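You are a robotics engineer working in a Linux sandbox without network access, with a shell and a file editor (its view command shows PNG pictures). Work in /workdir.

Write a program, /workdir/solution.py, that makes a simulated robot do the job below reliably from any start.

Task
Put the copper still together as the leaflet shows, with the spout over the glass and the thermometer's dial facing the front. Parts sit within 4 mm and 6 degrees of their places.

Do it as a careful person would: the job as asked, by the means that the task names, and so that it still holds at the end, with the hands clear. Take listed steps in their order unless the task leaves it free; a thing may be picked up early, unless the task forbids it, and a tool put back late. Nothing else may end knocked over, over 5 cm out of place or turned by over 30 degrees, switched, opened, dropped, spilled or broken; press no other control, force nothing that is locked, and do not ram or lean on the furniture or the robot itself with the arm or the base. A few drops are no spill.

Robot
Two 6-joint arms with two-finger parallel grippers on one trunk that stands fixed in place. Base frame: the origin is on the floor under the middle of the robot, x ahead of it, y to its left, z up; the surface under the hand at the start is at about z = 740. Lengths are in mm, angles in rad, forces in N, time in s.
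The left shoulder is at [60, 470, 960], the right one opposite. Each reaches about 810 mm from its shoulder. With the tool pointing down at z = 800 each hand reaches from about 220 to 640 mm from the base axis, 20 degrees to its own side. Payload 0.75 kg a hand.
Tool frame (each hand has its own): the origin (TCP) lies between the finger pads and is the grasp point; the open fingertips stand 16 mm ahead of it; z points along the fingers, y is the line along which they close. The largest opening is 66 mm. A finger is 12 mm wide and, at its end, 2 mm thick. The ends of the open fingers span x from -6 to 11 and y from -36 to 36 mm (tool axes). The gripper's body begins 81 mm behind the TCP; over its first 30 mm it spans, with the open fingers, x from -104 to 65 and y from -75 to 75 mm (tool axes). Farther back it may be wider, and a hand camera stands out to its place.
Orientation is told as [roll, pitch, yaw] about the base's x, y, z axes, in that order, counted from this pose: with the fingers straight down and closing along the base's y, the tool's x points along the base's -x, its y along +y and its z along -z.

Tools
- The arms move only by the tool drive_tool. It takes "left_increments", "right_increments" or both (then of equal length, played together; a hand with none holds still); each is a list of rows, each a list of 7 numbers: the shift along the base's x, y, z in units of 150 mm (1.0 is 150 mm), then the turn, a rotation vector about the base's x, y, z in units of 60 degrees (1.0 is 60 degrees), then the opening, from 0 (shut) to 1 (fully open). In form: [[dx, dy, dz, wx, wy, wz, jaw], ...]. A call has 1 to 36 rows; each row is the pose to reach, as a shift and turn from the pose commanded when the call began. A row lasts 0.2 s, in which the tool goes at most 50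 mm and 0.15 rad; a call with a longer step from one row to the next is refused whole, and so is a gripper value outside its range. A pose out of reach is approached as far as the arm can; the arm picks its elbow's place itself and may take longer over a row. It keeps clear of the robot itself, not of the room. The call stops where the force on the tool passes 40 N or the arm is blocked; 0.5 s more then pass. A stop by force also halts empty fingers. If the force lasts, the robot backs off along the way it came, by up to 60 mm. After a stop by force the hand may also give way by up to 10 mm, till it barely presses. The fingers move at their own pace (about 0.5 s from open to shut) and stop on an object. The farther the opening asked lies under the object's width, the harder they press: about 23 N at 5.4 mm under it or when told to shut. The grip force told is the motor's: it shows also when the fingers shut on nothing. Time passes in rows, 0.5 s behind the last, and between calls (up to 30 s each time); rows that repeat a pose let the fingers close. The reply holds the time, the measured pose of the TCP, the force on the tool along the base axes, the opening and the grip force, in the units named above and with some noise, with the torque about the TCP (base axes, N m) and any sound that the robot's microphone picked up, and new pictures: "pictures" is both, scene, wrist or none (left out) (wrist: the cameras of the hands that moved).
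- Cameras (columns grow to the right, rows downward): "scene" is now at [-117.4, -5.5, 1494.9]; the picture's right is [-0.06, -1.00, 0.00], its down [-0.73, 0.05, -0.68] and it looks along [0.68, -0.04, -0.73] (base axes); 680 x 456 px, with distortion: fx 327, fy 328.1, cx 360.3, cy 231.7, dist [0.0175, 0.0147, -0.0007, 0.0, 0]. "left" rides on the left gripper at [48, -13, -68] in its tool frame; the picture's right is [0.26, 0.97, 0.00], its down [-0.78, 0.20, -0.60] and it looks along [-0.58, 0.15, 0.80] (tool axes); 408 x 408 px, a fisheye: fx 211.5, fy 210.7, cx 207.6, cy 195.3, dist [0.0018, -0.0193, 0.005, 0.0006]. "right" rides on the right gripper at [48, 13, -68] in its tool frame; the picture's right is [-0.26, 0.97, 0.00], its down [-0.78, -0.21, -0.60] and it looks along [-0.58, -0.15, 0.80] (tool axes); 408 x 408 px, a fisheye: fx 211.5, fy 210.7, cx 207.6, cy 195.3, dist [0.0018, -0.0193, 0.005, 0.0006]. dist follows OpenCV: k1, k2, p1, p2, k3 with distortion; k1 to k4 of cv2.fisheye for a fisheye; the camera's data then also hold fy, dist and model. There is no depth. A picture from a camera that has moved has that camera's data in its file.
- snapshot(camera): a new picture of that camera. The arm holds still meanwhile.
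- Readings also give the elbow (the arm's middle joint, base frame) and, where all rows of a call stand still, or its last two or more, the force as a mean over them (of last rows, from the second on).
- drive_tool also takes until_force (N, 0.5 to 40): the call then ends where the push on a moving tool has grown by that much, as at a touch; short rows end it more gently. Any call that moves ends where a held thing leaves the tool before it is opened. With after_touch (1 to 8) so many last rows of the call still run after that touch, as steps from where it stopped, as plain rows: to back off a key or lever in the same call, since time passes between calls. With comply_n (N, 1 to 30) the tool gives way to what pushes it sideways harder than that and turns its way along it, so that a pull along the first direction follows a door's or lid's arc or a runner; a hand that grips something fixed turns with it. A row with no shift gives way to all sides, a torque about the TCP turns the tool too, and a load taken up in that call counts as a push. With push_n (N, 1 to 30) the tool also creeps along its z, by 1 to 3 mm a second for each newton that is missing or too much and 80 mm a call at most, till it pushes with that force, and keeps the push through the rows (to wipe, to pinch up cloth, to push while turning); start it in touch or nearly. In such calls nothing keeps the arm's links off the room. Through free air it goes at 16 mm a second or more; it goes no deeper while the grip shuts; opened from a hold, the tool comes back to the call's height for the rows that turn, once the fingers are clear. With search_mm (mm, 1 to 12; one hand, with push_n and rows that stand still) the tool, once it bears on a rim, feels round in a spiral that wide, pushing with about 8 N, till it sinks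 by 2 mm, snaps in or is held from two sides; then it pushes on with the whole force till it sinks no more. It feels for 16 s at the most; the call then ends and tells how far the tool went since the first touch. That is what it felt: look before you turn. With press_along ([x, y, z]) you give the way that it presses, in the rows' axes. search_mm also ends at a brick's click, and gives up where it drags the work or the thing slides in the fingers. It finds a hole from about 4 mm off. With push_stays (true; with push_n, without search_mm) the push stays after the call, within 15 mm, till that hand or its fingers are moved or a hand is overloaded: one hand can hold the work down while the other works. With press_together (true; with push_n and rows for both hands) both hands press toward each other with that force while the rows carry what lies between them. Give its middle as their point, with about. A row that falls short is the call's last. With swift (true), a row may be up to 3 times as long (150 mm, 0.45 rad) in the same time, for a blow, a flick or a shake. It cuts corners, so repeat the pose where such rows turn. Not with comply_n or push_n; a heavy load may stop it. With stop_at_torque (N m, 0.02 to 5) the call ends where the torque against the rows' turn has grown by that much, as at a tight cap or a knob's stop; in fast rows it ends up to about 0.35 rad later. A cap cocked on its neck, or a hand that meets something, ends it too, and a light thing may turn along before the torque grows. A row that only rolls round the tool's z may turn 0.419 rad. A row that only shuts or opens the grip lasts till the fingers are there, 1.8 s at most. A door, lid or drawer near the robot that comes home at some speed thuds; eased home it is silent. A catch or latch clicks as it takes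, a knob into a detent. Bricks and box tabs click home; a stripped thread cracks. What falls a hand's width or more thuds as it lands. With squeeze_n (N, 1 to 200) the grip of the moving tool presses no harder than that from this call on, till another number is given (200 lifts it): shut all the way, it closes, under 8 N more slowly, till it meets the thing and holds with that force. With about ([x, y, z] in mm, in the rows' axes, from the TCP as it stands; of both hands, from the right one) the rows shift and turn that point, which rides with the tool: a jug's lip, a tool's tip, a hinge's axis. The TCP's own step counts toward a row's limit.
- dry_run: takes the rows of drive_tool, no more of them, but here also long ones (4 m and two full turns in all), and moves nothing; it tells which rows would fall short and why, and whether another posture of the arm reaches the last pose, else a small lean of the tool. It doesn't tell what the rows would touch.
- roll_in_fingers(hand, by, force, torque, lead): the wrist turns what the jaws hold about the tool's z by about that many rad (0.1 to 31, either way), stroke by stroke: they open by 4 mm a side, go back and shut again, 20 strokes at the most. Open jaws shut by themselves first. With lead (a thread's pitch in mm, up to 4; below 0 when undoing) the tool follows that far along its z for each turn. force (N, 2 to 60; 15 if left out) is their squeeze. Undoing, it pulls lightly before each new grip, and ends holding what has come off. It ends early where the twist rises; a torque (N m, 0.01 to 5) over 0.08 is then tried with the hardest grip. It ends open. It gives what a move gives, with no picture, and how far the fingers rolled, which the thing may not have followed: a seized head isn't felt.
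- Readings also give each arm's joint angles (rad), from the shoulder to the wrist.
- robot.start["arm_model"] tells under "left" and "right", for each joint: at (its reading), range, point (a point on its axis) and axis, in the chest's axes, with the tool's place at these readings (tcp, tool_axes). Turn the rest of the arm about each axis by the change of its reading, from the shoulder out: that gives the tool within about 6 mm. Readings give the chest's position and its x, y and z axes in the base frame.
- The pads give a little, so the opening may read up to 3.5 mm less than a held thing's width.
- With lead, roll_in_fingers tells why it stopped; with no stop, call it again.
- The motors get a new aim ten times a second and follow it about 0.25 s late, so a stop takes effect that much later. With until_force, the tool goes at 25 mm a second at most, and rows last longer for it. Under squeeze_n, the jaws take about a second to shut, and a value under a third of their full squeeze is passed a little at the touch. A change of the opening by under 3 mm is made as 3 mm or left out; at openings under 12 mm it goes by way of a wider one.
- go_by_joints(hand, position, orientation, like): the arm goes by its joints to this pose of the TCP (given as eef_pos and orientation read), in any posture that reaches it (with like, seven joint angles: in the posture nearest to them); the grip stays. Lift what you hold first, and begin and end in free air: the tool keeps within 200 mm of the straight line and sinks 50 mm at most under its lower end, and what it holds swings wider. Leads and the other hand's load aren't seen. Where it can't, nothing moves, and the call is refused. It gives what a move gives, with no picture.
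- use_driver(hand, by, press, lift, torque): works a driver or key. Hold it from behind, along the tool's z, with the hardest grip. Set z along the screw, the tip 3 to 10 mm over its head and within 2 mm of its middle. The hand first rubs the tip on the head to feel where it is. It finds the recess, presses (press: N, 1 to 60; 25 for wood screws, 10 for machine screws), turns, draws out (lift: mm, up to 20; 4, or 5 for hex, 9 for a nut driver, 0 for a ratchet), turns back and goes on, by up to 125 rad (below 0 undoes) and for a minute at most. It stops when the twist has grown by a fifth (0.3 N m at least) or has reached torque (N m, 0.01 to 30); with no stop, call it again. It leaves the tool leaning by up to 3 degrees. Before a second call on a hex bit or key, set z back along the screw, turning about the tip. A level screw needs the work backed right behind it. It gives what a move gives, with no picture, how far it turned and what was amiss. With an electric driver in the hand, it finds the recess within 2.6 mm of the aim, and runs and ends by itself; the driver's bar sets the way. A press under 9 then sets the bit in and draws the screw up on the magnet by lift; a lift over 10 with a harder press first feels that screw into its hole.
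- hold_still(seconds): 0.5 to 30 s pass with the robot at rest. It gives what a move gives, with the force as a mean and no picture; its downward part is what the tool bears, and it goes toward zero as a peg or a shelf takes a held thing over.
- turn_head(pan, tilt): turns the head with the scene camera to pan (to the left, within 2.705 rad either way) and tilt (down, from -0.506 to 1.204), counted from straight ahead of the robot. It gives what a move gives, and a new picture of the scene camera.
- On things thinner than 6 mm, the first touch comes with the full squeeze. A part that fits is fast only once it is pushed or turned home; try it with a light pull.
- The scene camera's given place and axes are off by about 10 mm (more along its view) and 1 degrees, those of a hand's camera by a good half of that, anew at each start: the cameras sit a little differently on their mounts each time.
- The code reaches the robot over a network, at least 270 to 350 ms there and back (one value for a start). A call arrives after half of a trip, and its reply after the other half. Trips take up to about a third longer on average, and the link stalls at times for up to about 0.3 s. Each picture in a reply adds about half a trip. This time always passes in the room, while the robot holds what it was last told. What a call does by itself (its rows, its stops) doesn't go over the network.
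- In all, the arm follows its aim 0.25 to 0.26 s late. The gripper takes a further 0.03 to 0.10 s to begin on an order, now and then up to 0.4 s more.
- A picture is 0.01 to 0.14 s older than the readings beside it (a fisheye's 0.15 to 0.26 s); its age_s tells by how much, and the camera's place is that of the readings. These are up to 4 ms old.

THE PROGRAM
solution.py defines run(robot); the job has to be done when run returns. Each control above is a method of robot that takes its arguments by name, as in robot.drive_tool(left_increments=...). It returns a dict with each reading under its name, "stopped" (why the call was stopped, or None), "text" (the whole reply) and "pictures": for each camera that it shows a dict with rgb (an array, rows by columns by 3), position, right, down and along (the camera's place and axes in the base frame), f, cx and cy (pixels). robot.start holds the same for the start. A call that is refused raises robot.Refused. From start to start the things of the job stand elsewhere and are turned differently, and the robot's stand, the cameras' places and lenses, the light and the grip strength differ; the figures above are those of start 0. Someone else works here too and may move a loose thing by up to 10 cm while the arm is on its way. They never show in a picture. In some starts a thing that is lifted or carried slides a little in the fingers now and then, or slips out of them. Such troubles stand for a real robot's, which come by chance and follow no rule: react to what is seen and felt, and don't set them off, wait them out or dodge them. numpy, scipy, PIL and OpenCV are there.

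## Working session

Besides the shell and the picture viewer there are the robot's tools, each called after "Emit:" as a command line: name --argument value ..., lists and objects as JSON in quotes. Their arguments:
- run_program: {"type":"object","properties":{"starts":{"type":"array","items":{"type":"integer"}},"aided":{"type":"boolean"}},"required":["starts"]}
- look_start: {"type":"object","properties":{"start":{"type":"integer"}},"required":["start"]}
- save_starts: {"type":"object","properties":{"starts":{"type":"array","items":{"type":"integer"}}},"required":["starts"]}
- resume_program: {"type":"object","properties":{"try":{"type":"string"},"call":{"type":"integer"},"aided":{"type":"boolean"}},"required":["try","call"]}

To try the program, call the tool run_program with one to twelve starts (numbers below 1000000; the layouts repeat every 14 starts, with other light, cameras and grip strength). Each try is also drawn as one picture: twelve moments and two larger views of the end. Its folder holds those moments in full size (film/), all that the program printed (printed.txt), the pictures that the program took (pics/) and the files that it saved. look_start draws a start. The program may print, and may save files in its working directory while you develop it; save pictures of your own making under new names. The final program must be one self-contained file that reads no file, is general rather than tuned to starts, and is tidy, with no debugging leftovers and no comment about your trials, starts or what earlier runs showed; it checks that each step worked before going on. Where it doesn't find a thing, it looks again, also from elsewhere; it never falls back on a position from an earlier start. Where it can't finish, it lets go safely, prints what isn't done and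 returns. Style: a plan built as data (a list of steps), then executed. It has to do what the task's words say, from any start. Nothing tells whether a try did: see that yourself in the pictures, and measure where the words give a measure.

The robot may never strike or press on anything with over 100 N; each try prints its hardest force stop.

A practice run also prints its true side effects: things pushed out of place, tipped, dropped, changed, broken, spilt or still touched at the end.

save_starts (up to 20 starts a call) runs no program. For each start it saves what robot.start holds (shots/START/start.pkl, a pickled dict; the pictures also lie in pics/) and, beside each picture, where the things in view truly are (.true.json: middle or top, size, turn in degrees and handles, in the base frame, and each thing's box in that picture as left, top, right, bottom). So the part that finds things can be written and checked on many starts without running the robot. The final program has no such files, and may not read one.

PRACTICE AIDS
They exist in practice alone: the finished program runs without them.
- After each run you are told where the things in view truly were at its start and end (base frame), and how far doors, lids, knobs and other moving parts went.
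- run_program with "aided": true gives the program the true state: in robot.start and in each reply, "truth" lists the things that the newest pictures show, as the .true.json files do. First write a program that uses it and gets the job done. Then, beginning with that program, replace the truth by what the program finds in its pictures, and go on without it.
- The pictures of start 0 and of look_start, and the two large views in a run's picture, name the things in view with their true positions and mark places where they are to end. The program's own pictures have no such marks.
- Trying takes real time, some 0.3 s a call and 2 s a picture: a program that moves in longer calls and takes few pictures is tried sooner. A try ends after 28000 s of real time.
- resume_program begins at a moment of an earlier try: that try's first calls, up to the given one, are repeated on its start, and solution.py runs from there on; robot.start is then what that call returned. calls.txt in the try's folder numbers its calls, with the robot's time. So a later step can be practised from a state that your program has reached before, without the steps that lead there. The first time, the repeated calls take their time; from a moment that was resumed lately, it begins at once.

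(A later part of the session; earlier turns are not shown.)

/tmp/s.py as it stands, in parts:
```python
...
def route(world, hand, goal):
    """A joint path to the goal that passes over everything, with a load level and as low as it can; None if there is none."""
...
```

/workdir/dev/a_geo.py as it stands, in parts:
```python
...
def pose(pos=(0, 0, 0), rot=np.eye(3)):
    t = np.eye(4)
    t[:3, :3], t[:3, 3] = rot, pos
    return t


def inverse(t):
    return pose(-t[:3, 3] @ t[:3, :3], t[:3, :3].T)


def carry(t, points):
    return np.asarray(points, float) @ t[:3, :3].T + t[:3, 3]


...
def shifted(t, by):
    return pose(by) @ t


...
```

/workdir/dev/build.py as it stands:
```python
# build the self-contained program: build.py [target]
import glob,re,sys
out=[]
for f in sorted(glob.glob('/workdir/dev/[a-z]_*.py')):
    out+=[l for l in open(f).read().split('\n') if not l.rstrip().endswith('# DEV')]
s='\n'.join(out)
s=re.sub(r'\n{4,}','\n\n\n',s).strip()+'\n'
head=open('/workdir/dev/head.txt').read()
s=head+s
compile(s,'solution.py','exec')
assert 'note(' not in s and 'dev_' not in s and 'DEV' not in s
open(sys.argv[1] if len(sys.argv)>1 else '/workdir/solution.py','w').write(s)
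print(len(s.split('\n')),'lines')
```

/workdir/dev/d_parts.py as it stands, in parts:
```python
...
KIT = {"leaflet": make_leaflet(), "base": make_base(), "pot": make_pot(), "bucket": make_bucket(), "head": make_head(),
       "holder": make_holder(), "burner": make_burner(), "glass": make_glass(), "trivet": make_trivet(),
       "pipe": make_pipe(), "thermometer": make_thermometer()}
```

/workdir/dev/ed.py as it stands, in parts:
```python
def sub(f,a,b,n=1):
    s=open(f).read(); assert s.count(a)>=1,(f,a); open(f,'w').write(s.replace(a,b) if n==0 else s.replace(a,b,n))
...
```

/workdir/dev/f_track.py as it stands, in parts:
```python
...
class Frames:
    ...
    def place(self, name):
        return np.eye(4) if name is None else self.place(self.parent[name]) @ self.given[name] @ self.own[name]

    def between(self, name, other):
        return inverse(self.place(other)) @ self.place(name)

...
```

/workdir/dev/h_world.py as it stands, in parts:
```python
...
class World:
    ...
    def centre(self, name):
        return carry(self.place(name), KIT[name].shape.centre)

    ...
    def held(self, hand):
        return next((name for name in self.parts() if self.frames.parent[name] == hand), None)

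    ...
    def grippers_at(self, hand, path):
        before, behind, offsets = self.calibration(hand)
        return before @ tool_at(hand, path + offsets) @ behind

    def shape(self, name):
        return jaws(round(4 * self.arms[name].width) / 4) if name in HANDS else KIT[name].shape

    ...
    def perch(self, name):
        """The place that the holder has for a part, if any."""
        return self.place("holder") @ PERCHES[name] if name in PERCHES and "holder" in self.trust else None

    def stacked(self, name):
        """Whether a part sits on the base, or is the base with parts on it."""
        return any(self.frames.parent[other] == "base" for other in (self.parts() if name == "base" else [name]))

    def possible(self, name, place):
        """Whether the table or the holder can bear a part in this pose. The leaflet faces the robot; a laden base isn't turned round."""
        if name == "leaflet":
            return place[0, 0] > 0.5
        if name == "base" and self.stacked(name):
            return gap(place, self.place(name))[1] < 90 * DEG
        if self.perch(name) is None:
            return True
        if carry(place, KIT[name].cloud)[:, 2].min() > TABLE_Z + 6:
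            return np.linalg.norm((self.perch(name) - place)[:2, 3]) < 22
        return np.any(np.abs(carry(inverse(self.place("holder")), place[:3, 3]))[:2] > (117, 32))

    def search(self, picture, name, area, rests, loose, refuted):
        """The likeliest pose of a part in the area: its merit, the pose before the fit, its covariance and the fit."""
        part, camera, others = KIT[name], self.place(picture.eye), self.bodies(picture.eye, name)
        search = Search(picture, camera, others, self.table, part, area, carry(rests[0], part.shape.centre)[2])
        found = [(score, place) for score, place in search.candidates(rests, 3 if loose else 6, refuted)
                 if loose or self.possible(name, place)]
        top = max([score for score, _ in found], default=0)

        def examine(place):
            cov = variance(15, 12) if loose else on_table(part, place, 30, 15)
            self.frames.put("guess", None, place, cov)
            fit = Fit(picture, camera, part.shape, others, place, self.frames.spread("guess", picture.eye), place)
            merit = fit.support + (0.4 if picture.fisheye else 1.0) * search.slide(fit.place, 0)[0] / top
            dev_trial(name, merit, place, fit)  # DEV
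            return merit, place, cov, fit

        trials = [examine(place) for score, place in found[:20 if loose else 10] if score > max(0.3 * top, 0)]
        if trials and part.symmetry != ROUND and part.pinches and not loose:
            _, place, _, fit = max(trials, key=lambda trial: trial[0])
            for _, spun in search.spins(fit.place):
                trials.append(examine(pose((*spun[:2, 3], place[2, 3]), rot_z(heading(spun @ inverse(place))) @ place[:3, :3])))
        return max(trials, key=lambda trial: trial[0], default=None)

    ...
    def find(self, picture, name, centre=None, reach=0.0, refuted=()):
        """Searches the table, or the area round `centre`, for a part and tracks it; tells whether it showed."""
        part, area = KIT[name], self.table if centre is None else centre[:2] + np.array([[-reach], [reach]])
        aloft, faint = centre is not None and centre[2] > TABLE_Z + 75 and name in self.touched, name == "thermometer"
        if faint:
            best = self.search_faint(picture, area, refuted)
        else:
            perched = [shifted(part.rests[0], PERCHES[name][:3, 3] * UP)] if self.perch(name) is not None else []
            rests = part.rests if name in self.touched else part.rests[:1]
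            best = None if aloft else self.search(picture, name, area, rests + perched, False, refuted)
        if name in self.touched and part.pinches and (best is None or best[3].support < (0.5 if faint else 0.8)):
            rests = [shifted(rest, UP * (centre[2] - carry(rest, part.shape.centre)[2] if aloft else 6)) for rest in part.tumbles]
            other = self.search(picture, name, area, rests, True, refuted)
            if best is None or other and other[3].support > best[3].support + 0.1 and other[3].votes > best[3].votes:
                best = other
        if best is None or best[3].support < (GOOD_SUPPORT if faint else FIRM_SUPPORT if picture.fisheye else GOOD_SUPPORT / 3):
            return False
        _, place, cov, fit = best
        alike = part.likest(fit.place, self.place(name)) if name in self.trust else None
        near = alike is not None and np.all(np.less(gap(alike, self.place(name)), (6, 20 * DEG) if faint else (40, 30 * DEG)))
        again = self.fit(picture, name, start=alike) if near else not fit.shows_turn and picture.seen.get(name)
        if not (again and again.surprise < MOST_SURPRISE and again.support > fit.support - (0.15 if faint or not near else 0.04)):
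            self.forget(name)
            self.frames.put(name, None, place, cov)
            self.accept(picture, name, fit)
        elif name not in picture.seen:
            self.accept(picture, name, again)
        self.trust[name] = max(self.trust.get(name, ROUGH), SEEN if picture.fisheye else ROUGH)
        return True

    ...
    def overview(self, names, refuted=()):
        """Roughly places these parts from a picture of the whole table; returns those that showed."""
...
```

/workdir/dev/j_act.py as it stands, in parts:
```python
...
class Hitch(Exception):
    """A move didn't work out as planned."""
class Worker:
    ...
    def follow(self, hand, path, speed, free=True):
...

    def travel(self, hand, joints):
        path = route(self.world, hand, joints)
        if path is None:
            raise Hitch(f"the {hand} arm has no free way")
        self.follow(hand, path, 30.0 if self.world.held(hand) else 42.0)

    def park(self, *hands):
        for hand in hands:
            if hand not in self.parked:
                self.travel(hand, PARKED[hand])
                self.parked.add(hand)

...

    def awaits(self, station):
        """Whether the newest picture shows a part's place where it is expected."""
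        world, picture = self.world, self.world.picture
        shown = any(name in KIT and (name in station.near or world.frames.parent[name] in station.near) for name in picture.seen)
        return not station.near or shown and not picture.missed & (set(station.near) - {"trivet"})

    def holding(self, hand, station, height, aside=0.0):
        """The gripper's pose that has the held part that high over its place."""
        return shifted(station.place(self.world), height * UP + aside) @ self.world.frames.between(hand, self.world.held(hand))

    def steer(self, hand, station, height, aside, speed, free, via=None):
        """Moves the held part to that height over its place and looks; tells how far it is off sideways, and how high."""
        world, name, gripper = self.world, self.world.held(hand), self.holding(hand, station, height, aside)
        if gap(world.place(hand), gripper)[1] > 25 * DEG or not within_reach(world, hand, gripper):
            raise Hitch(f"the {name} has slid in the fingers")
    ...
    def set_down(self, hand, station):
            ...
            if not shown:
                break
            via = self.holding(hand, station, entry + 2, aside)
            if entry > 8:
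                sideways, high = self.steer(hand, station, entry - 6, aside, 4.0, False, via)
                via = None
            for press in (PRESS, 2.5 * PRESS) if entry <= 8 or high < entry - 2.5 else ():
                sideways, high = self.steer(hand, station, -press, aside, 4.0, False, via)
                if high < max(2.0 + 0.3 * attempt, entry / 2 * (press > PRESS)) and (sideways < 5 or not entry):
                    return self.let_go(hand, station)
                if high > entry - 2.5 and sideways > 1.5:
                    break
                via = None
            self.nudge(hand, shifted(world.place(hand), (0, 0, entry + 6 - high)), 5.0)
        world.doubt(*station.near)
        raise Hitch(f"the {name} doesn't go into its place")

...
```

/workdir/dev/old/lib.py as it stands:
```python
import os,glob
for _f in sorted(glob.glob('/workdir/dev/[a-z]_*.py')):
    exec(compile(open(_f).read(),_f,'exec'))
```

```bash
cd /workdir/dev; cat d_parts.py; cat ed.py; cat lg.sh stub.sh
```

```text
# ---------------------------------------------------------------- the gripper

FINGERTIP, MAX_OPENING = 16.0, 66.0
TAKING, LEAVING = 16.0, 8.0  # how much wider than a part the jaws are opened
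FULL_SQUEEZE, LIGHT_SQUEEZE = 200, 3
FINGERS_AT = np.array([2.5, 0.0, 0.0])  # the gripper's frame, midway along the fingertips' width, from the TCP
PINCH = pose((0, 0, FINGERTIP - 6))
LENS_AT = np.array([45.5, 0.0, -68.0])
PALM = Shape(box("robot", (-106, 63), (-75, 75), (-125, -81)), box("robot", (-60, 45), (-45, 45), (-230, -125)),
             box("robot", (40, 68), (-30, 30), (-81, -72)))
PLATFORM = Shape(box("robot", (-100, 170), (-560, 560), (TABLE_Z, 880)))


@functools.lru_cache(32)
def jaws(width):
    """The two fingers in the gripper's frame."""
    blade = [(-5.3, 0, 16), (5.3, 0, 16), (-8.5, 2, 16), (4.4, 2, 16),
             (-31, 6.9, -58), (26.4, 6.9, -58), (-19, 31.3, -58), (20.2, 31.3, -58)]
    root = [(x, y, z) for x, z in ((15, -44), (28, -55), (28, -62), (22, -80), (-12, -80), (-12, -50)) for y in (7, 28)]
    pieces = []
    for side, (corners, sharp_from) in itertools.product((1, -1), ((blade, -38), (root, 0))):
        piece = block("robot", (np.array(corners) + (0, width / 2, 0)) * (1, side, 1))
        piece.creases = piece.creases[piece.creases[:, 0, 2] > sharp_from]
        pieces.append(piece)
    return Shape(*pieces)


@functools.lru_cache(32)
def gripper_points(width):
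    """Points on the gripper, densest at the fingertips, and the extra room that each should have."""
    fine, coarse = jaws(width).cloud(5.0)[0], jaws(width).cloud(10.0)[0]
    points = np.r_[fine[fine[:, 2] > -15], coarse[coarse[:, 2] <= -15], PALM.cloud(24.0)[0]]
    return points, np.minimum(0.07 * (FINGERTIP - points[:, 2]), 10)


def opening_for(width, slack):
    return np.minimum(np.round(width) + slack, MAX_OPENING)


def pinches(centre, axis, width, closing, beyond=7.0, drawback=0.0, step=8):
    """Grips that close along `closing`, lean by every angle to `axis` and reach that far beyond `centre`."""
    grips = []
    for side, lean in itertools.product((1, -1), np.arange(0, 360, step) * DEG):
        y = side * unit(closing)
        z = rot_exp(lean * y) @ -unit(axis)
        grips.append((pose(np.array(centre) + (beyond - FINGERTIP) * z, np.c_[np.cross(y, z), y, z]), width, drawback))
    return grips


def bar_pinches(centre, axis, width, beyond=7.0, drawback=0.0):
    closings = [rot_exp(a * unit(axis)) @ (0, 1, 0) for a in np.arange(0, 180, 10) * DEG]
    return [grip for closing in closings for grip in pinches(centre, axis, width, closing, beyond, drawback)]


# ---------------------------------------------------------------- the kit

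ROUND = 36
LEG_ANGLES = np.array([90, 210, 330]) * DEG
PIN_X = 70.15


class Part:
    """A thing's shape, its symmetry about its own z, its grips, the other sides that it can rest on,
    the points on or under it that the hand's camera should see while it is held, how far closing fingers may turn it,
    the frame about whose z it can turn almost unseen, and the side from which that turn shows best."""

    def __init__(self, pieces, symmetry=1, pinches=(), downs=(), marks=(), swivel=0, axis=None, telltale=None):
        self.shape, self.symmetry, self.pinches, self.marks = Shape(*pieces), symmetry, pinches, np.array(marks, float)
        self.swivels, self.axis, self.telltale = np.unique([-swivel, 0, swivel]) * DEG, axis, telltale
        self.cloud, self.paint = self.shape.cloud(np.clip(self.shape.radius / 22, 1.5, 3.5))
        self.coarse = self.cloud[thin_out(self.cloud, np.clip(self.shape.radius / 8, 4, 10))]
        self.rests = [self.resting(down) for down in ((0, 0, -1), *downs)]

    def grips(self):
        """Poses of the gripper in the part's frame that leave it room, with their widths and drawbacks."""
        places, widths, drawbacks = (np.array(column) for column in zip(*self.pinches))
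        room = np.full(len(places), FAR)
        for width in np.unique(widths):
            some = widths == width
            for opening in (opening_for(width, LEAVING), opening_for(width, TAKING)):
                points, pad = gripper_points(opening)
                room[some] = np.minimum(room[some], (self.shape.distance(carry_all(places[some], points)) - pad / 2).min(1))
        places, widths, drawbacks = places[room > 1.2], widths[room > 1.2], drawbacks[room > 1.2]
        return places, widths, drawbacks, np.array([self.hidden(place, width) for place, width in zip(places, widths)])

    def hidden(self, grip, width):
        """The share of the marks that the camera can't see in this grip."""
        if not len(self.marks):
            return 0.0
        eye = carry(grip, LENS_AT)
        rays = unit(self.marks - eye)
        depth = cast_all([(self.shape, np.eye(4)), (jaws(round(width)), grip)], eye, rays)[0]
        return np.mean((depth < np.linalg.norm(self.marks - eye, axis=1) - 10) | (rays @ unit(grip[:3, 3] - eye) < 0.62))

    def likest(self, place, other):
        """The pose that looks the same as `place` and is turned most like `other`."""
        turn = place[:3, :3].T @ other[:3, :3]
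        spin = np.arctan2(turn[1, 0] - turn[0, 1], turn[0, 0] + turn[1, 1])
        return place @ pose(rot=rot_z(spin if self.symmetry == ROUND else spin - wrap(spin, 2 * np.pi / self.symmetry)))

    def turns(self, place, step):
        """The turns about the vertical, that many degrees apart, that make the part look different."""
        return np.arange(0, 360 / (self.symmetry if place[2, 2] > 0.95 else 1), step) * DEG

    def tumbles(self):
        """The part on the table as it may lean on something after a fall: with every side down, but not balanced on its top."""
        spins = lambda tilt: np.linspace(0, 2 * np.pi / self.symmetry, int(16 * np.sin(tilt) / self.symmetry) + 1, False)
        places = [self.resting(around(spin, np.sin(tilt), -np.cos(tilt))) for tilt in np.arange(0, 181, 20) * DEG for spin in spins(tilt)]
        height = lambda place: carry(place, self.cloud)[:, 2].mean()
        return [place for place in places if place[2, 2] > -0.85 or height(place) < height(places[0])]

    def resting(self, down):
        rot = turn_onto(down, -UP)
        return pose((0, 0, TABLE_Z - np.min(self.shape.faces @ rot[2])), rot)


def wall_pinches(radius, z, width, angles, beyond, drawback=0.0):
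    return [grip for a in angles for grip in pinches(around(a, radius, z), UP, width, around(a), beyond, drawback)]


def make_base():
    holes = [lathe(("pit", (0, 16.2), (5, 16.3)), ("pit", (0, 16.4))).at(pose(around(a, 53.2) - (85, 0, 0)))
             for a in LEG_ANGLES]
    pedestal = lathe(("iron", (0, 16.3), (23.9, 16.3)), ("iron", (23.9, 17)), ("iron", (7.7, 32.5)),
                     ("iron", (7.7, 68.7)), ("iron", (44.8, 68.7)), ("iron", (44.8, 79.3)),
                     ("iron", (41.3, 79.3)), ("iron", (41.3, 73)), ("iron", (0, 73)))
    return Part([box("walnut", (-165.1, 165.1), (-72.1, 72.1), (0, 16.3)), *holes, pedestal.at(pose((55.1, 0, 0))),
                 hoop("brass", 27.2, 3.2, (-85, 0, 19)), hoop("brass", 19.8, 3.2, (131.3, 0, 19))])


def make_burner():
    body = lathe(("brass", (0, 0), (23.95, 0)), ("brass", (23.95, 16.7)), ("brass", (5.4, 25.1)),
                 ("brass", (5.4, 29.9)), ("brass", (3.2, 29.9)), ("steel", (3.2, 34)), ("steel", (0, 34)))
    grips = bar_pinches((0, 0, 13), UP, 47.9, 4.5) + bar_pinches((0, 0, 17), UP, 47.9, 5.5, 1.5)
    return Part([body], ROUND, grips + bar_pinches((0, 0, 31), UP, 12.0, 2.0, 5.0), [(1, 0, 0)])


def make_trivet():
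    band = lathe(("iron", (46.3, 42), (50.1, 42)), ("iron", (50.1, 57.6)), ("iron", (46.3, 57.6)),
                 ("iron", (46.3, 42)), ("iron", (46.4, 42)))
    legs = [rod("iron", 3.55, 0, 54.5).at(pose(around(a, 53.4))) for a in LEG_ANGLES]
    angles = (LEG_ANGLES[:, None] + np.arange(24, 97, 12) * DEG).ravel()
    grips = wall_pinches(48.2, 51, 3.8, angles, 7.0) + wall_pinches(48.2, 47, 3.8, angles, 4.0, 2.0)
    grips += [grip for a in LEG_ANGLES for grip in pinches(around(a, 53.4, 24), UP, 7.1, around(a + 90 * DEG), 6.0, 4.0)]
    return Part([band, *legs], 3, grips, [(0, -0.95, -0.29)])


def make_pot():
    body = lathe(("copper", (0, 0), (36.5, 0)),
                 ("copper", (53.3, 6.7), (60.85, 32), (57.15, 50), (42.4, 64.9), (26.5, 70.5)),
                 ("copper", (26.5, 87.6)), ("copper", (23.2, 87.6)), ("hollow", (23.2, 60)), ("hollow", (0, 60)))
    loop = rounded([(50, -18.2, 45.15), (78.85, -18.2, 58.35), (78.85, 18.2, 58.35), (50, 18.2, 45.15)], 14.7)
    handles = [tube("brass", 2.75, loop, (-13.2, 0, 28.85)).at(pose(rot=rot_z(a))) for a in (0, np.pi)]
    return Part([body, *handles], 2, bar_pinches((0, 0, 81), UP, 52.6, 6), axis=np.eye(4), telltale=(0, 0, 1))


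def make_head():
    body = lathe(("copper", (0, 0), (21.1, 0)), ("copper", (21.1, 18.9)),
                 ("copper", (38.4, 20), (44.1, 30), (37.2, 42), (20, 52), (11.7, 60.3)))
    return Part([body, socket(10.5, 6.45, 60.3, 77.9)], ROUND, bar_pinches((0, 0, 70), UP, 21), [(0.76, 0, -0.65)],
                [around(a, 60, -45) for a in np.arange(0, 360, 30) * DEG])


def make_glass():
    body = lathe(("glass", (0, 0), (16.5, 0)), ("glass", (19.7, 46)), ("glass", (18.2, 46)),
                 ("glass", (15, 5)), ("glass", (0, 5)))
    grips = bar_pinches((0, 0, 39), UP, 39) + wall_pinches(17.2, 48, 7.0, np.arange(0, 360, 10) * DEG, 6.3, 2.0)
    return Part([body, hoop("cobalt", 18.8, 2.8, (0, 0, 47.1))], ROUND, grips)


def make_bucket():
    body = lathe(("copper", (0, 0), (39.3, 0)), ("copper", (40.5, 82.3)), ("copper", (36.7, 82.3)),
                 ("hollow", (36.7, 50)), ("hollow", (0, 50)))
    spout = tube("copper", 3.4, rounded([(36, 0, 16.1), (72.3, 0, 14.7), (77.9, 0, 3.1)], 5))
    return Part([body, hoop("copper", 38.8, 3.7, (0, 0, 82.3)), socket(10.65, 6.35, 82.2, 103.6), spout],
                1, bar_pinches((0, 0, 95), UP, 21.2) + bar_pinches((0, 0, 101), UP, 21.2, 6.0, 4.0),
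                marks=[(55, 0, 16), (72, 0, 15)], axis=np.eye(4), telltale=(0.6, 0, 0.8))


def make_pipe():
    neck = [(-70.2, 54), (-70.1, 64), (-65, 73), (-53, 75.6), (-40, 74.6), (-10, 68.3), (20, 60.4), (48, 51.7),
            (61.1, 45.6), (68.9, 36), (70.2, 26), (70.2, 17.7)]
    ends = [lathe(round_end("brass", 5.45, z - 0.8), ("brass", (5.45, z + 12.4)), ("brass", (8.9, z + 12.4)),
                  ("brass", (8.9, z + 18.1)), ("brass", (0, z + 18.1))).at(pose((x, 0, 0)))
            for x, z in ((PIN_X, 0), (-PIN_X, 36.2))]
    grips = bar_pinches((-3, 0, 66.5), unit((1, 0, -0.255)), 11.9, 9) + bar_pinches((-40, 0, 89), UP, 13.3, 3.5, 1.0)
    grips += pinches((-3, 0, 66.5), (0, 1, 0), 11.9, (0.25, 0, 0.97), 3.5, 3.0) + pinches((-40, 0, 89), UP, 13.3, (1, 0, 0), 0.5, 3.0)
    return Part([tube("copper", 5.95, [(x, 0, z) for x, z in neck]), *ends, socket(6.65, 2.85, 72, 95.4).at(pose((-40, 0, 0)))],
                1, grips, [(0, 1, 0), (0, -1, 0)], [(PIN_X, 0, 14), (-PIN_X, 0, 50)], axis=pose((-3, 0, 66.5), rot_y(104.3 * DEG)))


def make_thermometer():
    bevel = [(17.2, 2), (17.2, 4.9), (16.85, 5.75), (16, 6.1)]
    case = lathe(("steel", (0, -6.1), (16, -6.1)), ("chrome", *((r, -z) for r, z in bevel[-2::-1]), *bevel), ("steel", (0, 6.1)))
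    stem = lathe(round_end("chrome", 2.1, -34), ("chrome", (2.1, -16)), ("chrome", (0, -16)))
    grips = pinches((0, 0, 0), UP, 11.4, (0, 1, 0), 5) + pinches((0, 0, 0), UP, 11.4, (0, 1, 0), -5, 1.0, 4)
    for a, beyond in itertools.product(np.arange(-60, 61, 15) * DEG, (2.0, 0.3)):
        grips += pinches((0, 0, 0), (0, 1, 0), 33.4, (np.cos(a), 0, np.sin(a)), beyond, 0.9 + a * a - 0.3 * beyond)
    return Part([case.at(pose(rot=rot_x(90 * DEG))), stem], 2, grips,
                [(0, 1, 0), (0, -1, 0), (0.89, 0, -0.46), (-0.89, 0, -0.46)], [(0, 0, z) for z in (-33, -29, -25)], 14,
                axis=pose(rot=rot_x(90 * DEG)))


def make_holder():
    return Part([box("pine", (-117.6, 117.6), (-32, 32), (0, 23.5)), box("pine", (-113.9, -81.9), (-16, 16), (23.5, 59.5))])


def make_leaflet():
    return Part([block("paper", [(x + d, y, z) for x, z in ((0, 0), (120, 270)) for y in (-210, 210) for d in (0, 3)])])


KIT = {"leaflet": make_leaflet(), "base": make_base(), "pot": make_pot(), "bucket": make_bucket(), "head": make_head(),
       "holder": make_holder(), "burner": make_burner(), "glass": make_glass(), "trivet": make_trivet(),
       "pipe": make_pipe(), "thermometer": make_thermometer()}
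def sub(f,a,b,n=1):
    s=open(f).read(); assert s.count(a)>=1,(f,a); open(f,'w').write(s.replace(a,b) if n==0 else s.replace(a,b,n))
def between(f,a,b,new):
    s=open(f).read(); i=s.index(a); j=s.index(b,i) if b else len(s); open(f,'w').write(s[:i]+new+s[j:])
#!/bin/bash
# brief log of runs matching the prefix
for d in /workdir/runs/$1*; do echo "== $d"; grep -E "^(STEP|HITCH|STOP|SOUND|END|Trace|[A-Za-z]*Error|  File|  plan)" $d/out.txt | sed -e "s/put the //; s/ in its place//; s/unsure: \[\]//; s/'//g" | cut -c1-${2:-120}; done
#!/bin/bash
# usage: stub.sh [resume file]
R=None; [ -n "$1" ] && R="'$1'"
cat > /workdir/solution.py <<EOF
import sys
sys.path.insert(0,'/workdir/dev')
import lib
def run(robot):
    lib.dev_run(robot,resume=$R)
EOF
```

```bash
cd /workdir/dev; cat lib.py
```

```text
import os,glob,pickle,time
os.environ.setdefault('OPENBLAS_NUM_THREADS','1')
DEVS=dict(out=None,shots=[],truth={},verbose=False,clock=0,save=False,n=0,calls=0,raw=[],follows=[],checks={},resume=None)
def note(*a): print(*a,file=DEVS['out'],flush=True)
for _f in sorted(glob.glob('/workdir/dev/[a-z]_*.py')):
    exec(compile(open(_f).read(),_f,'exec'))
cv2.setNumThreads(1)
np.set_printoptions(precision=1,suppress=True,linewidth=200)
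NAMES={'still base':'base','spirit burner':'burner','iron trivet':'trivet','copper pot':'pot','onion head':'head','tasting glass':'glass','cooling bucket':'bucket','swan neck pipe':'pipe','pipe holder':'holder','dial thermometer':'thermometer'}
CEN=dict(base=(0,0,39.5),burner=(0,0,18),trivet=(0,3.5,29),pot=(0,0,44),head=(0,0,39),glass=(0,0,24),bucket=(20.5,0,52),pipe=(0,0,47.5),holder=(0,0,30),thermometer=(0,0,-8.5))
def true_pose(t):
    n=NAMES[t['name']]; R=rot_z(t['yaw']*DEG)
    if n=='thermometer' and t['tilt']>80: R=R@rot_x((90 if t['yaw'] in(-32,-52,-5) else -90)*DEG)
    elif n=='thermometer' and t['tilt']>40: R=R@rot_y((-1 if t['yaw']==-107 else 1)*t['tilt']*DEG)
    return n,pose(np.array(t['centre'])-R@CEN[n],R)
def take_truth(reply):
    for t in reply.get('truth') or []:
        if t['name'] in NAMES: DEVS['truth'][NAMES[t['name']]]=t
def err(name,place):
    t=DEVS['truth'].get(name)
    if t is None: return '-'
    T=true_pose(t)[1]; place=KIT[name].likest(place,T)
    return f"{carry(place,CEN[name])-t['centre']} yaw {wrap(heading(place)-heading(T))/DEG:.1f} tilt {np.arccos(np.clip(place[2,2],-1,1))/DEG:.1f}/{t['tilt']}"
import copy
def dev_shot(w,picture,reply):
    take_truth(reply); DEVS['n']+=1; picture.n=DEVS['n']; picture.marks=[]; picture.log=[]
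    if DEVS['save']:
        d=dict(reply['pictures'][picture.eye.split()[0]]); d['rgb']=cv2.imencode('.png',d['rgb'])[1]
        st={k:v for k,v in w.__dict__.items() if k not in('robot','arms','picture','album')}
        pickle.dump(dict(pic=d,eye=picture.eye,state=st,truth=dict(DEVS['truth']),arms={h:(a.joints,a.width) for h,a in w.arms.items()}),open(f'w{picture.n:03d}.pkl','wb'))
def restore(f):
    d=pickle.load(open(f,'rb')); w=World.__new__(World); w.__dict__.update(d['state'])
    class A: pass
    w.arms={}
    for h,(j,wd) in d['arms'].items(): a=A(); a.joints,a.width=j,wd; w.arms[h]=a
    d['pic']['rgb']=cv2.imdecode(d['pic']['rgb'],1); p=Picture(d['pic']); p.eye=d['eye']; p.marks=[]; p.log=[]; p.n=0; p.seen={}; p.missed=set(); w.picture=p; w.album=[]; DEVS['truth']=d['truth']; w.snapshot=lambda c:p
    return w,p
def dev_fit(w,picture,name,fit):
    e=fit.edges; px=picture.project(carry(inverse(w.place(picture.eye))@fit.place@inverse(fit.at),e.points))
    picture.marks.append((name,px,e.support(np.sum((px-e.pixels)*e.normal,1),1.)))
    picture.log.append(f'{name[:4]} {fit.support:.2f}/{fit.surprise:.1f}'+('' if name in HANDS or KIT[name].symmetry==ROUND or fit.shows_turn else '~')+(f'v{fit.turn_votes(KIT[name].axis):.0f}' if name in('pot','bucket','thermometer','pipe') else ''))
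def dev_miss(w,picture,name,fit):
    if fit.count: picture.log.append(f'{name[:4].upper()}! {fit.support:.2f}/{fit.surprise:.1f}'); picture.marks.append((name,fit.edges.pixels,np.zeros(len(fit.edges))-1))
def dev_looked(w,picture,seen,focus):
    note(f'   #{picture.n} c{DEVS["calls"]} {picture.eye[0]}',' '.join(picture.log),*([focus[0],err(focus[0],w.place(focus[0]))] if focus and focus[0] in w.parts() else []))
    if DEVS['save']: cv2.imwrite(f'v{picture.n:03d}.jpg',drawn(picture))
def dev_trial(name,score,place,fit):
    if DEVS['verbose']>1: note(f'        trial {name} {score:.2f} sup {fit.support:.2f} n {fit.count}',fit.place[:3,3],err(name,fit.place))
def dev_side(w,picture):
    t=DEVS['truth'].get('thermometer')
    return '' if t is None else 'true: '+('dial' if carry(inverse(true_pose(t)[1]),w.place(picture.eye)[:3,3])[1]<0 else 'back')
def dev_seat(name):
    t=DEVS['truth']
    if name not in t or 'base' not in t: return ''
    T=inverse(true_pose(t['base'])[1])@true_pose(t[name])[1]
    return f"true {T[:3,3]} yaw {heading(T)/DEG:.0f} tilt {t[name]['tilt']}"
def drawn(picture,scale=2):
    im=cv2.resize(picture.rgb[:,:,::-1].astype(np.uint8),None,fx=scale,fy=scale,interpolation=cv2.INTER_CUBIC)
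    for name,px,s in picture.marks:
        for u,v in zip(px,s): cv2.circle(im,tuple((((u+.5)*scale-.5)*8).round().astype(int)),5,(0,255,0) if v>.3 else (255,0,255) if v>=0 else (0,0,255),-1,cv2.LINE_AA,3)
    return np.ascontiguousarray(im[::-1,::-1]) if picture.fisheye else im
def dev_follow(arm,start,path,aims,moved,done,free):
    w=DEVS.get('worker')
    DEVS['follows'].append(dict(hand=arm.hand,call=DEVS['calls'],start=start,path=np.array(path),aims=np.array(aims),moved=moved,sides=arm.sides.copy(),play=arm.play.copy(),end=arm.joints,done=done,free=free,held=w and w.world.held(arm.hand)))
def dev_check(name,text):
    if DEVS['checks'].get(name) is None or DEVS.get('final'): note('  check',name,text,dev_seat(name))
    DEVS['checks'][name]=text
def dev_checkpoint(worker,step):
    DEVS['worker']=worker; DEVS['checks'].pop(getattr(step,'name',None),None)
    note(f'STEP c{DEVS["calls"]} t{DEVS["clock"]:.0f}',step.text,'unsure:',[n for n in KIT if worker.world.trust.get(n)!=SURE and n!='leaflet'])
    if DEVS['save']:
        objs=[worker,worker.world,*worker.world.arms.values()]; r=worker.robot; pic=worker.world.picture; worker.world.picture=None; worker.world.album=[]
        for o in objs: o.robot=None
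        for a in worker.world.arms.values(): a.reply=None
        pickle.dump((worker,DEVS['n'],DEVS['calls'],DEVS['truth']),open(f'c{DEVS["calls"]:03d}.pkl','wb'))
        for o in objs: o.robot=r
        worker.world.picture=pic
        pickle.dump((DEVS['raw'],DEVS['follows']),open('raw.pkl','wb'))
def dev_resume(worker):
    if not DEVS['resume']: return worker
    r=worker.robot; worker,DEVS['n'],DEVS['calls'],DEVS['truth']=pickle.load(open(DEVS['resume'],'rb'))
    for o in [worker,worker.world,*worker.world.arms.values()]: o.robot=r
    for k,v in Worker(r).__dict__.items(): worker.__dict__.setdefault(k,v)
    for k,v in World(r).__dict__.items(): worker.world.__dict__.setdefault(k,v)
    return worker
class Spy:
    def __init__(s,r):
        s.r=r; s.start=r.start; s.Refused=r.Refused
        if DEVS['resume']: s.start=pickle.load(open(os.path.dirname(DEVS['resume'])+'/start.pkl','rb'))
        pickle.dump(dict(s.start),open('start.pkl','wb'))
    def __getattr__(s,k):
        def f(**kw):
            if time.time()-DEVS['t0']>DEVS['cap'] or os.path.exists('/workdir/dev/ABORT'): raise RuntimeError('dev time cap')
            r=getattr(s.r,k)(**kw); DEVS['calls']+=1; take_truth(r); DEVS['clock']=r.get('clock',DEVS['clock'])
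            DEVS['raw'].append((DEVS['calls'],k,kw,{a:b for a,b in r.items() if a not in('pictures','truth','text')}))
            snd=[l for l in r.get('text','').split('\n') if 'sound' in l.lower() or 'heard' in l.lower()]
            if snd: note('SOUND',DEVS['calls'],snd)
            return r
        return f
def dev_run(robot,job=None,resume=None):
    import traceback
    DEVS['t0']=time.time(); DEVS['cap']=2200; DEVS['out']=open('out.txt','w'); DEVS['save']=True; DEVS['resume']=resume and '/workdir/runs/'+resume; take_truth(robot.start); t=time.time()
    try:
        (job or run)(Spy(robot))
        DEVS['final']=True
        if not job: [s.done(DEVS['worker']) for s in PLAN]
    except Exception: traceback.print_exc(file=DEVS['out']); print('CRASH')
    pickle.dump((DEVS['raw'],DEVS['follows']),open('raw.pkl','wb'))
    note('END clock',DEVS['clock'],'real',round(time.time()-t),'cpu',round(time.process_time()))
```

```bash
cd /workdir/dev; cat > /tmp/e1.py <<'EOF'
from ed import *
# 5
between('j_act.py','    def awaits(self, station):','    def holding(self','''    def awaits(self, station):
        """Whether a part's place shows where it is expected; the head's camera looks if the load hides it from the hand's."""
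        world = self.world

        def shown():
            return any(name in KIT and (name in station.near or world.frames.parent[name] in station.near) for name in world.picture.seen)

        if world.picture.missed & (set(station.near) - {"trivet"}):
            return False
        if station.near and not shown():
            world.overview([])
        return not station.near or shown()

''')
# 6
sub('j_act.py','high < max(2.0 + 0.3 * attempt,','high < max(2.8 + 0.4 * attempt,')
# 7
between('j_act.py','    def travel(self, hand, joints):','    def park(','''    def travel(self, hand, joints):
        """Goes over everything to these joint angles; a load only sets off once it has truly risen."""
        world, loaded, path = self.world, self.world.held(hand), route(self.world, hand, joints)
        if path is None:
            raise Hitch(f"the {hand} arm has no free way")
        for _ in range(3):
            if loaded and world.grippers_at(hand, path[0])[2, 3] > world.place(hand)[2, 3] + 8:
                self.follow(hand, path[:1], 20.0)
        self.follow(hand, path, 26.0 if loaded else 42.0)

''')
# 8
between('h_world.py','    def possible(self, name, place):','    def search(self','''    def over_base(self, point):
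        return "base" in self.trust and np.all(np.abs(carry(inverse(self.place("base")), point))[:2] < PLATE[:2])

    def possible(self, name, place):
        """Whether the table, the base or the holder can bear a part in this pose.
        The leaflet faces the robot; a laden base isn't turned round."""
        height = carry(place, KIT[name].cloud)[:, 2].min() - TABLE_Z
        if name == "leaflet":
            return place[0, 0] > 0.5
        if name == "base":
            return not self.stacked(name) or gap(place, self.place(name))[1] < 90 * DEG
        if height > PLATE[2] - 1:
            return self.over_base(carry(place, KIT[name].shape.centre))
        if self.perch(name) is None:
            return True
        if height > 6:
            return np.linalg.norm((self.perch(name) - place)[:2, 3]) < 22
        return np.any(np.abs(carry(inverse(self.place("holder")), place[:3, 3]))[:2] > (117, 32))

''')
sub('h_world.py','''        aloft, faint = centre is not None and centre[2] > TABLE_Z + 75 and name in self.touched, name == "thermometer"
''','''        fallen, faint = name in self.touched and part.pinches, name == "thermometer"
        aloft = fallen and centre is not None and centre[2] > TABLE_Z + 75
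''')
sub('h_world.py','''            rests = part.rests if name in self.touched else part.rests[:1]
''','''            rests = [shifted(rest, z * UP) for z in (0, PLATE[2]) for rest in part.rests] if fallen else part.rests[:1]
''')
sub('h_world.py','if name in self.touched and part.pinches and (best is None','if fallen and (best is None')
sub('d_parts.py','PIN_X = 70.15\n','PIN_X = 70.15\nPLATE = (165.1, 72.1, 16.3)  # half the length and width of the base, and its thickness\n')
sub('d_parts.py','box("walnut", (-165.1, 165.1), (-72.1, 72.1), (0, 16.3))','box("walnut", (-PLATE[0], PLATE[0]), (-PLATE[1], PLATE[1]), (0, PLATE[2]))')
EOF
PYTHONPATH=. python /tmp/e1.py && grep -n "fallen" h_world.py; cat f_track.py
```

```text
245:        fallen, faint = name in self.touched and part.pinches, name == "thermometer"
246:        aloft = fallen and centre is not None and centre[2] > TABLE_Z + 75
251:            rests = [shifted(rest, z * UP) for z in (0, PLATE[2]) for rest in part.rests] if fallen else part.rests[:1]
253:        if fallen and (best is None or best[3].support < (0.5 if faint else 0.8)):
311:        """Reckons with a part having fallen from where it was last known to be."""


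# ---------------------------------------------------------------- keeping track of where things are

SWAY = variance(0.6, 0.22)  # the share of an arm's error that changes with its posture
MOUNT = variance((6, 5, 7), 0.6)  # how far a hand's camera may sit from where it is said to
FIT_ERROR = variance(0.25, 0.35)
POOR_SUPPORT, GOOD_SUPPORT, FIRM_SUPPORT, MOST_SURPRISE = 0.22, 0.33, 0.45, 5.0
FINGER_SUPPORT, TURN_VOTES = 0.55, 2.5
TRIAL_STARTS = np.random.default_rng(0).normal(size=(900, 6)) * np.linspace(0, 1.6, 900)[:, None] ** 0.5


class Frames:
    """Kalman filter over a tree of frames. Each stands at parent @ given @ own, of which `own` is estimated."""

    def __init__(self):
        self.parent, self.given, self.own, self.slot = {}, {}, {}, {}
        self.cov = np.zeros((0, 0))

    def put(self, name, parent, place, cov, given=np.eye(4)):
        """Starts the estimate of a frame afresh; `place` counts from its parent."""
        if name not in self.slot:
            self.slot[name] = slice(len(self.cov), len(self.cov) + 6)
            self.cov = np.pad(self.cov, (0, 6))
        slot = self.slot[name]
        self.cov[slot], self.cov[:, slot] = 0, 0
        self.cov[slot, slot] = cov
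        self.parent[name], self.given[name], self.own[name] = parent, given, place

    def loosen(self, name, cov):
        self.cov[self.slot[name], self.slot[name]] += cov

    def restart(self, name, move, cov):
        """Moves an estimate in its own frame, and loosens it."""
        self.own[name] = self.own[name] @ move
        self.loosen(name, cov)

    def respin(self, name, turn):
        """Tells the same estimate in axes that are turned by `turn`."""
        slot, back = self.slot[name], transfer(inverse(turn))
        self.own[name] = self.own[name] @ turn
        self.cov[slot] = back @ self.cov[slot]
        self.cov[:, slot] = self.cov[:, slot] @ back.T

    def fade(self, name, keep, cov):
        """Lets a passing error die away to the share `keep`, while a new one of size `cov` takes over."""
        self.own[name] = twist(keep * untwist(self.own[name]))
        self.cov[self.slot[name]] *= keep
        self.cov[:, self.slot[name]] *= keep
        self.loosen(name, (1 - keep ** 2) * cov)

    def place(self, name):
        return np.eye(4) if name is None else self.place(self.parent[name]) @ self.given[name] @ self.own[name]

    def between(self, name, other):
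        return inverse(self.place(other)) @ self.place(name)

    def leverage(self, name, other):
        """How the errors of all frames move `name` against `other`, told in the frame `name`."""
        rows = np.zeros((6, len(self.cov)))
        for frame, sign in ((name, 1), (other, -1)):
            while frame:
                rows[:, self.slot[frame]] += sign * transfer(self.place(frame))
                frame = self.parent[frame]
        return transfer(inverse(self.place(name))) @ rows

    def spread(self, name, other):
        rows = self.leverage(name, other)
        return rows @ self.cov @ rows.T

    def update(self, name, other, seen, weight, pull):
        """Takes in that `name` is near `seen` against `other`; a motion m from there costs m'Wm / 2 - pull'm."""
        soften = np.linalg.inv(np.eye(6) + weight @ FIT_ERROR)
        weight, pull, rows = soften @ weight, soften @ pull, self.leverage(name, other)
        cross, before, step = self.cov @ rows.T, dict(self.own), np.zeros(len(self.cov))
        gain = cross @ np.linalg.inv(np.eye(6) + weight @ rows @ cross)
        for _ in range(3):
            step = gain @ (pull - weight @ (untwist(inverse(seen) @ self.between(name, other)) - rows @ step))
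            self.own = {frame: own @ twist(step[self.slot[frame]]) for frame, own in before.items()}
        self.cov -= gain @ weight @ cross.T
        self.cov = (self.cov + self.cov.T) / 2


class Fit:
    """The pose at which a shape's edges best agree with a picture, given where it is expected."""

    def __init__(self, picture, camera, shape, others, expected, cov, start=None):
        self.place, self.support, self.count, self.surprise = expected if start is None else start, 0.0, 0, 0.0
        self.levers, self.ballots = np.zeros((0, 6)), np.zeros(0)
        cov = cov + FIT_ERROR
        prior = np.linalg.inv(cov)
        roam = cov if start is None else np.linalg.inv(prior + np.linalg.inv(variance(5, 5)))
        for _ in range(4):
            edges = Edges(picture, camera, shape, self.place, [*others, (shape, self.place)])
            if len(edges) < 14:
                self.support, self.count = 0.0, 0
                return
            lever = np.c_[edges.pull, np.cross(edges.points - self.place[:3, 3], edges.pull)]
            rows = (lever.reshape(-1, 3) @ self.place[:3, :3]).reshape(-1, 6)
            reach = int(np.clip(3 * np.percentile(np.sum(rows @ roam * rows, 1), 85) ** 0.5, 3, 26))
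            edges.search(picture, reach)
            mean = untwist(inverse(self.place) @ expected)
            width = max(reach / 7, 1.5)
            starts = self.best_starts(edges, rows, roam, width) if reach > 4 else [np.zeros(6)]
            _, step, shift, weight, pull = max((self.settle(edges, rows, mean, prior, s, width) for s in starts),
                                               key=lambda result: result[0])
            self.at = self.place  # DEV
            self.place, self.weight, self.pull = self.place @ twist(step), weight, pull - weight @ step
            borne_out = edges.support(shift, 1.0)
            self.support, self.count = borne_out.mean(), len(edges)
            self.shows_turn = np.sum(rows[:, 5] ** 2 * (borne_out - GOOD_SUPPORT)) > 60
            self.levers, self.ballots = rows / np.linalg.norm(edges.pull, axis=1)[:, None], borne_out - GOOD_SUPPORT
            self.surprise = np.sqrt((step - mean) @ prior @ (step - mean))
            self.edges = edges  # DEV
            if np.percentile(np.abs(shift), 90) < 1.5:
                return
            roam = np.linalg.inv(prior + weight / 30)

    @property
    def votes(self):
        return (self.support - GOOD_SUPPORT) * self.count

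    def turn_votes(self, axis):
        """How many of the edges that tell the turn about the z of the frame `axis` bear the fit out."""
        return self.ballots @ (np.abs(self.levers @ transfer(axis)[:, 5]) > 12)

    @staticmethod
    def best_starts(edges, rows, roam, width):
        trials = TRIAL_STARTS @ np.linalg.cholesky(roam).T
        some = slice(None, None, len(edges) // 70 + 1)
        scores = edges.support(trials @ rows[some].T, 1.3 * width, some).mean(1)
        return [trials[0], *trials[np.argsort(-scores)[:4]]]

    @staticmethod
    def settle(edges, rows, mean, prior, start, width):
        """Pairs edges and solves in turn. Two more unknowns let the outline swell by size and by glare."""
        rows = np.c_[rows, 0.2 * np.linalg.norm(edges.pull, axis=1), 0.15 * np.clip(edges.contrast[:, 0], -1, 1)]
        step, firm = np.r_[start, 0, 0], np.eye(8)
        firm[:6, :6] = prior
        for width in np.geomspace(1.3 * width, 0.9, 7):
            offset, trust = edges.pair(rows @ step, width)
            weighted = rows * (trust / (2 + 4 * width ** 2))[:, None]
            weight, pull = weighted.T @ rows, weighted.T @ offset
            step = np.linalg.solve(weight + firm, pull + np.r_[prior @ mean, 0, 0])
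        shift, stray = rows @ step, step[:6] - mean
        score = edges.support(shift, 1.2).sum() / 3 - stray @ prior @ stray / 2
        spare = weight[:6, 6:] @ np.linalg.inv(weight[6:, 6:] + np.eye(2))
        return score, step[:6], shift, weight[:6, :6] - spare @ weight[6:, :6], pull[:6] - spare @ pull[6:]
```

```bash
cd /workdir/dev; python build.py /tmp/built.py && python -c "
import sys; sys.path.insert(0,'/tmp'); import built; print('ok')"; cat t38.py | head -30; ./stub.sh; cat ../solution.py; ls ABORT 2>/dev/null; df -h /workdir | tail -1
```

```text
2391 lines
ok
# offline feasibility of all steps in all layouts, from true poses
from lib import *
import sys,json
class R:
    def __init__(s,k): s.start=pickle.load(open(f'../shots/{k}/start.pkl','rb'))
def layout(k):
    T={}
    for f in glob.glob(f'../shots/{k}/pics/*.true.json'):
        d=json.load(open(f)); d=d if isinstance(d,list) else d.get('things',d)
        for t in d: T[t['name']]=t
    for r in sorted(glob.glob('../runs/01[4-9]_*')+glob.glob('../runs/02*')):
        if int(r.split('start')[1])%14==k:
            for f in sorted(glob.glob(r+'/w00[1-9].pkl')):
                for t in pickle.load(open(f,'rb'))['truth'].values(): T.setdefault(t['name'],t)
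    return T
def world(k):
    w=World(R(k)); T=layout(k)
    for t in T.values():
        if t['name'] in NAMES: n,P=true_pose(t)
        elif 'leaflet' in t['name']: n='leaflet'; P=pose((*t['centre'][:2],TABLE_Z),rot_z((t['yaw']+90)*DEG))@pose((-62,0,0))
        else: continue
        w.frames.put(n,None,P,variance(1,1)); w.trust[n]=SURE
    if 'holder' not in w.trust: w.frames.put('holder',None,w.place('pipe')@inverse(PERCHES['pipe']),variance(1,1)); w.trust['holder']=SURE
    return w
if __name__=='__main__':
  DEVS['out']=open('/dev/null','w')
  import lib,io
  for k in map(int,sys.argv[1:]):
    w=world(k); line=[]; t=time.time()
    for s in PLAN[1:-1]:
import sys
sys.path.insert(0,'/workdir/dev')
import lib
def run(robot):
    lib.dev_run(robot,resume=None)
/dev/vda        252G   11G   71G  13% /
```

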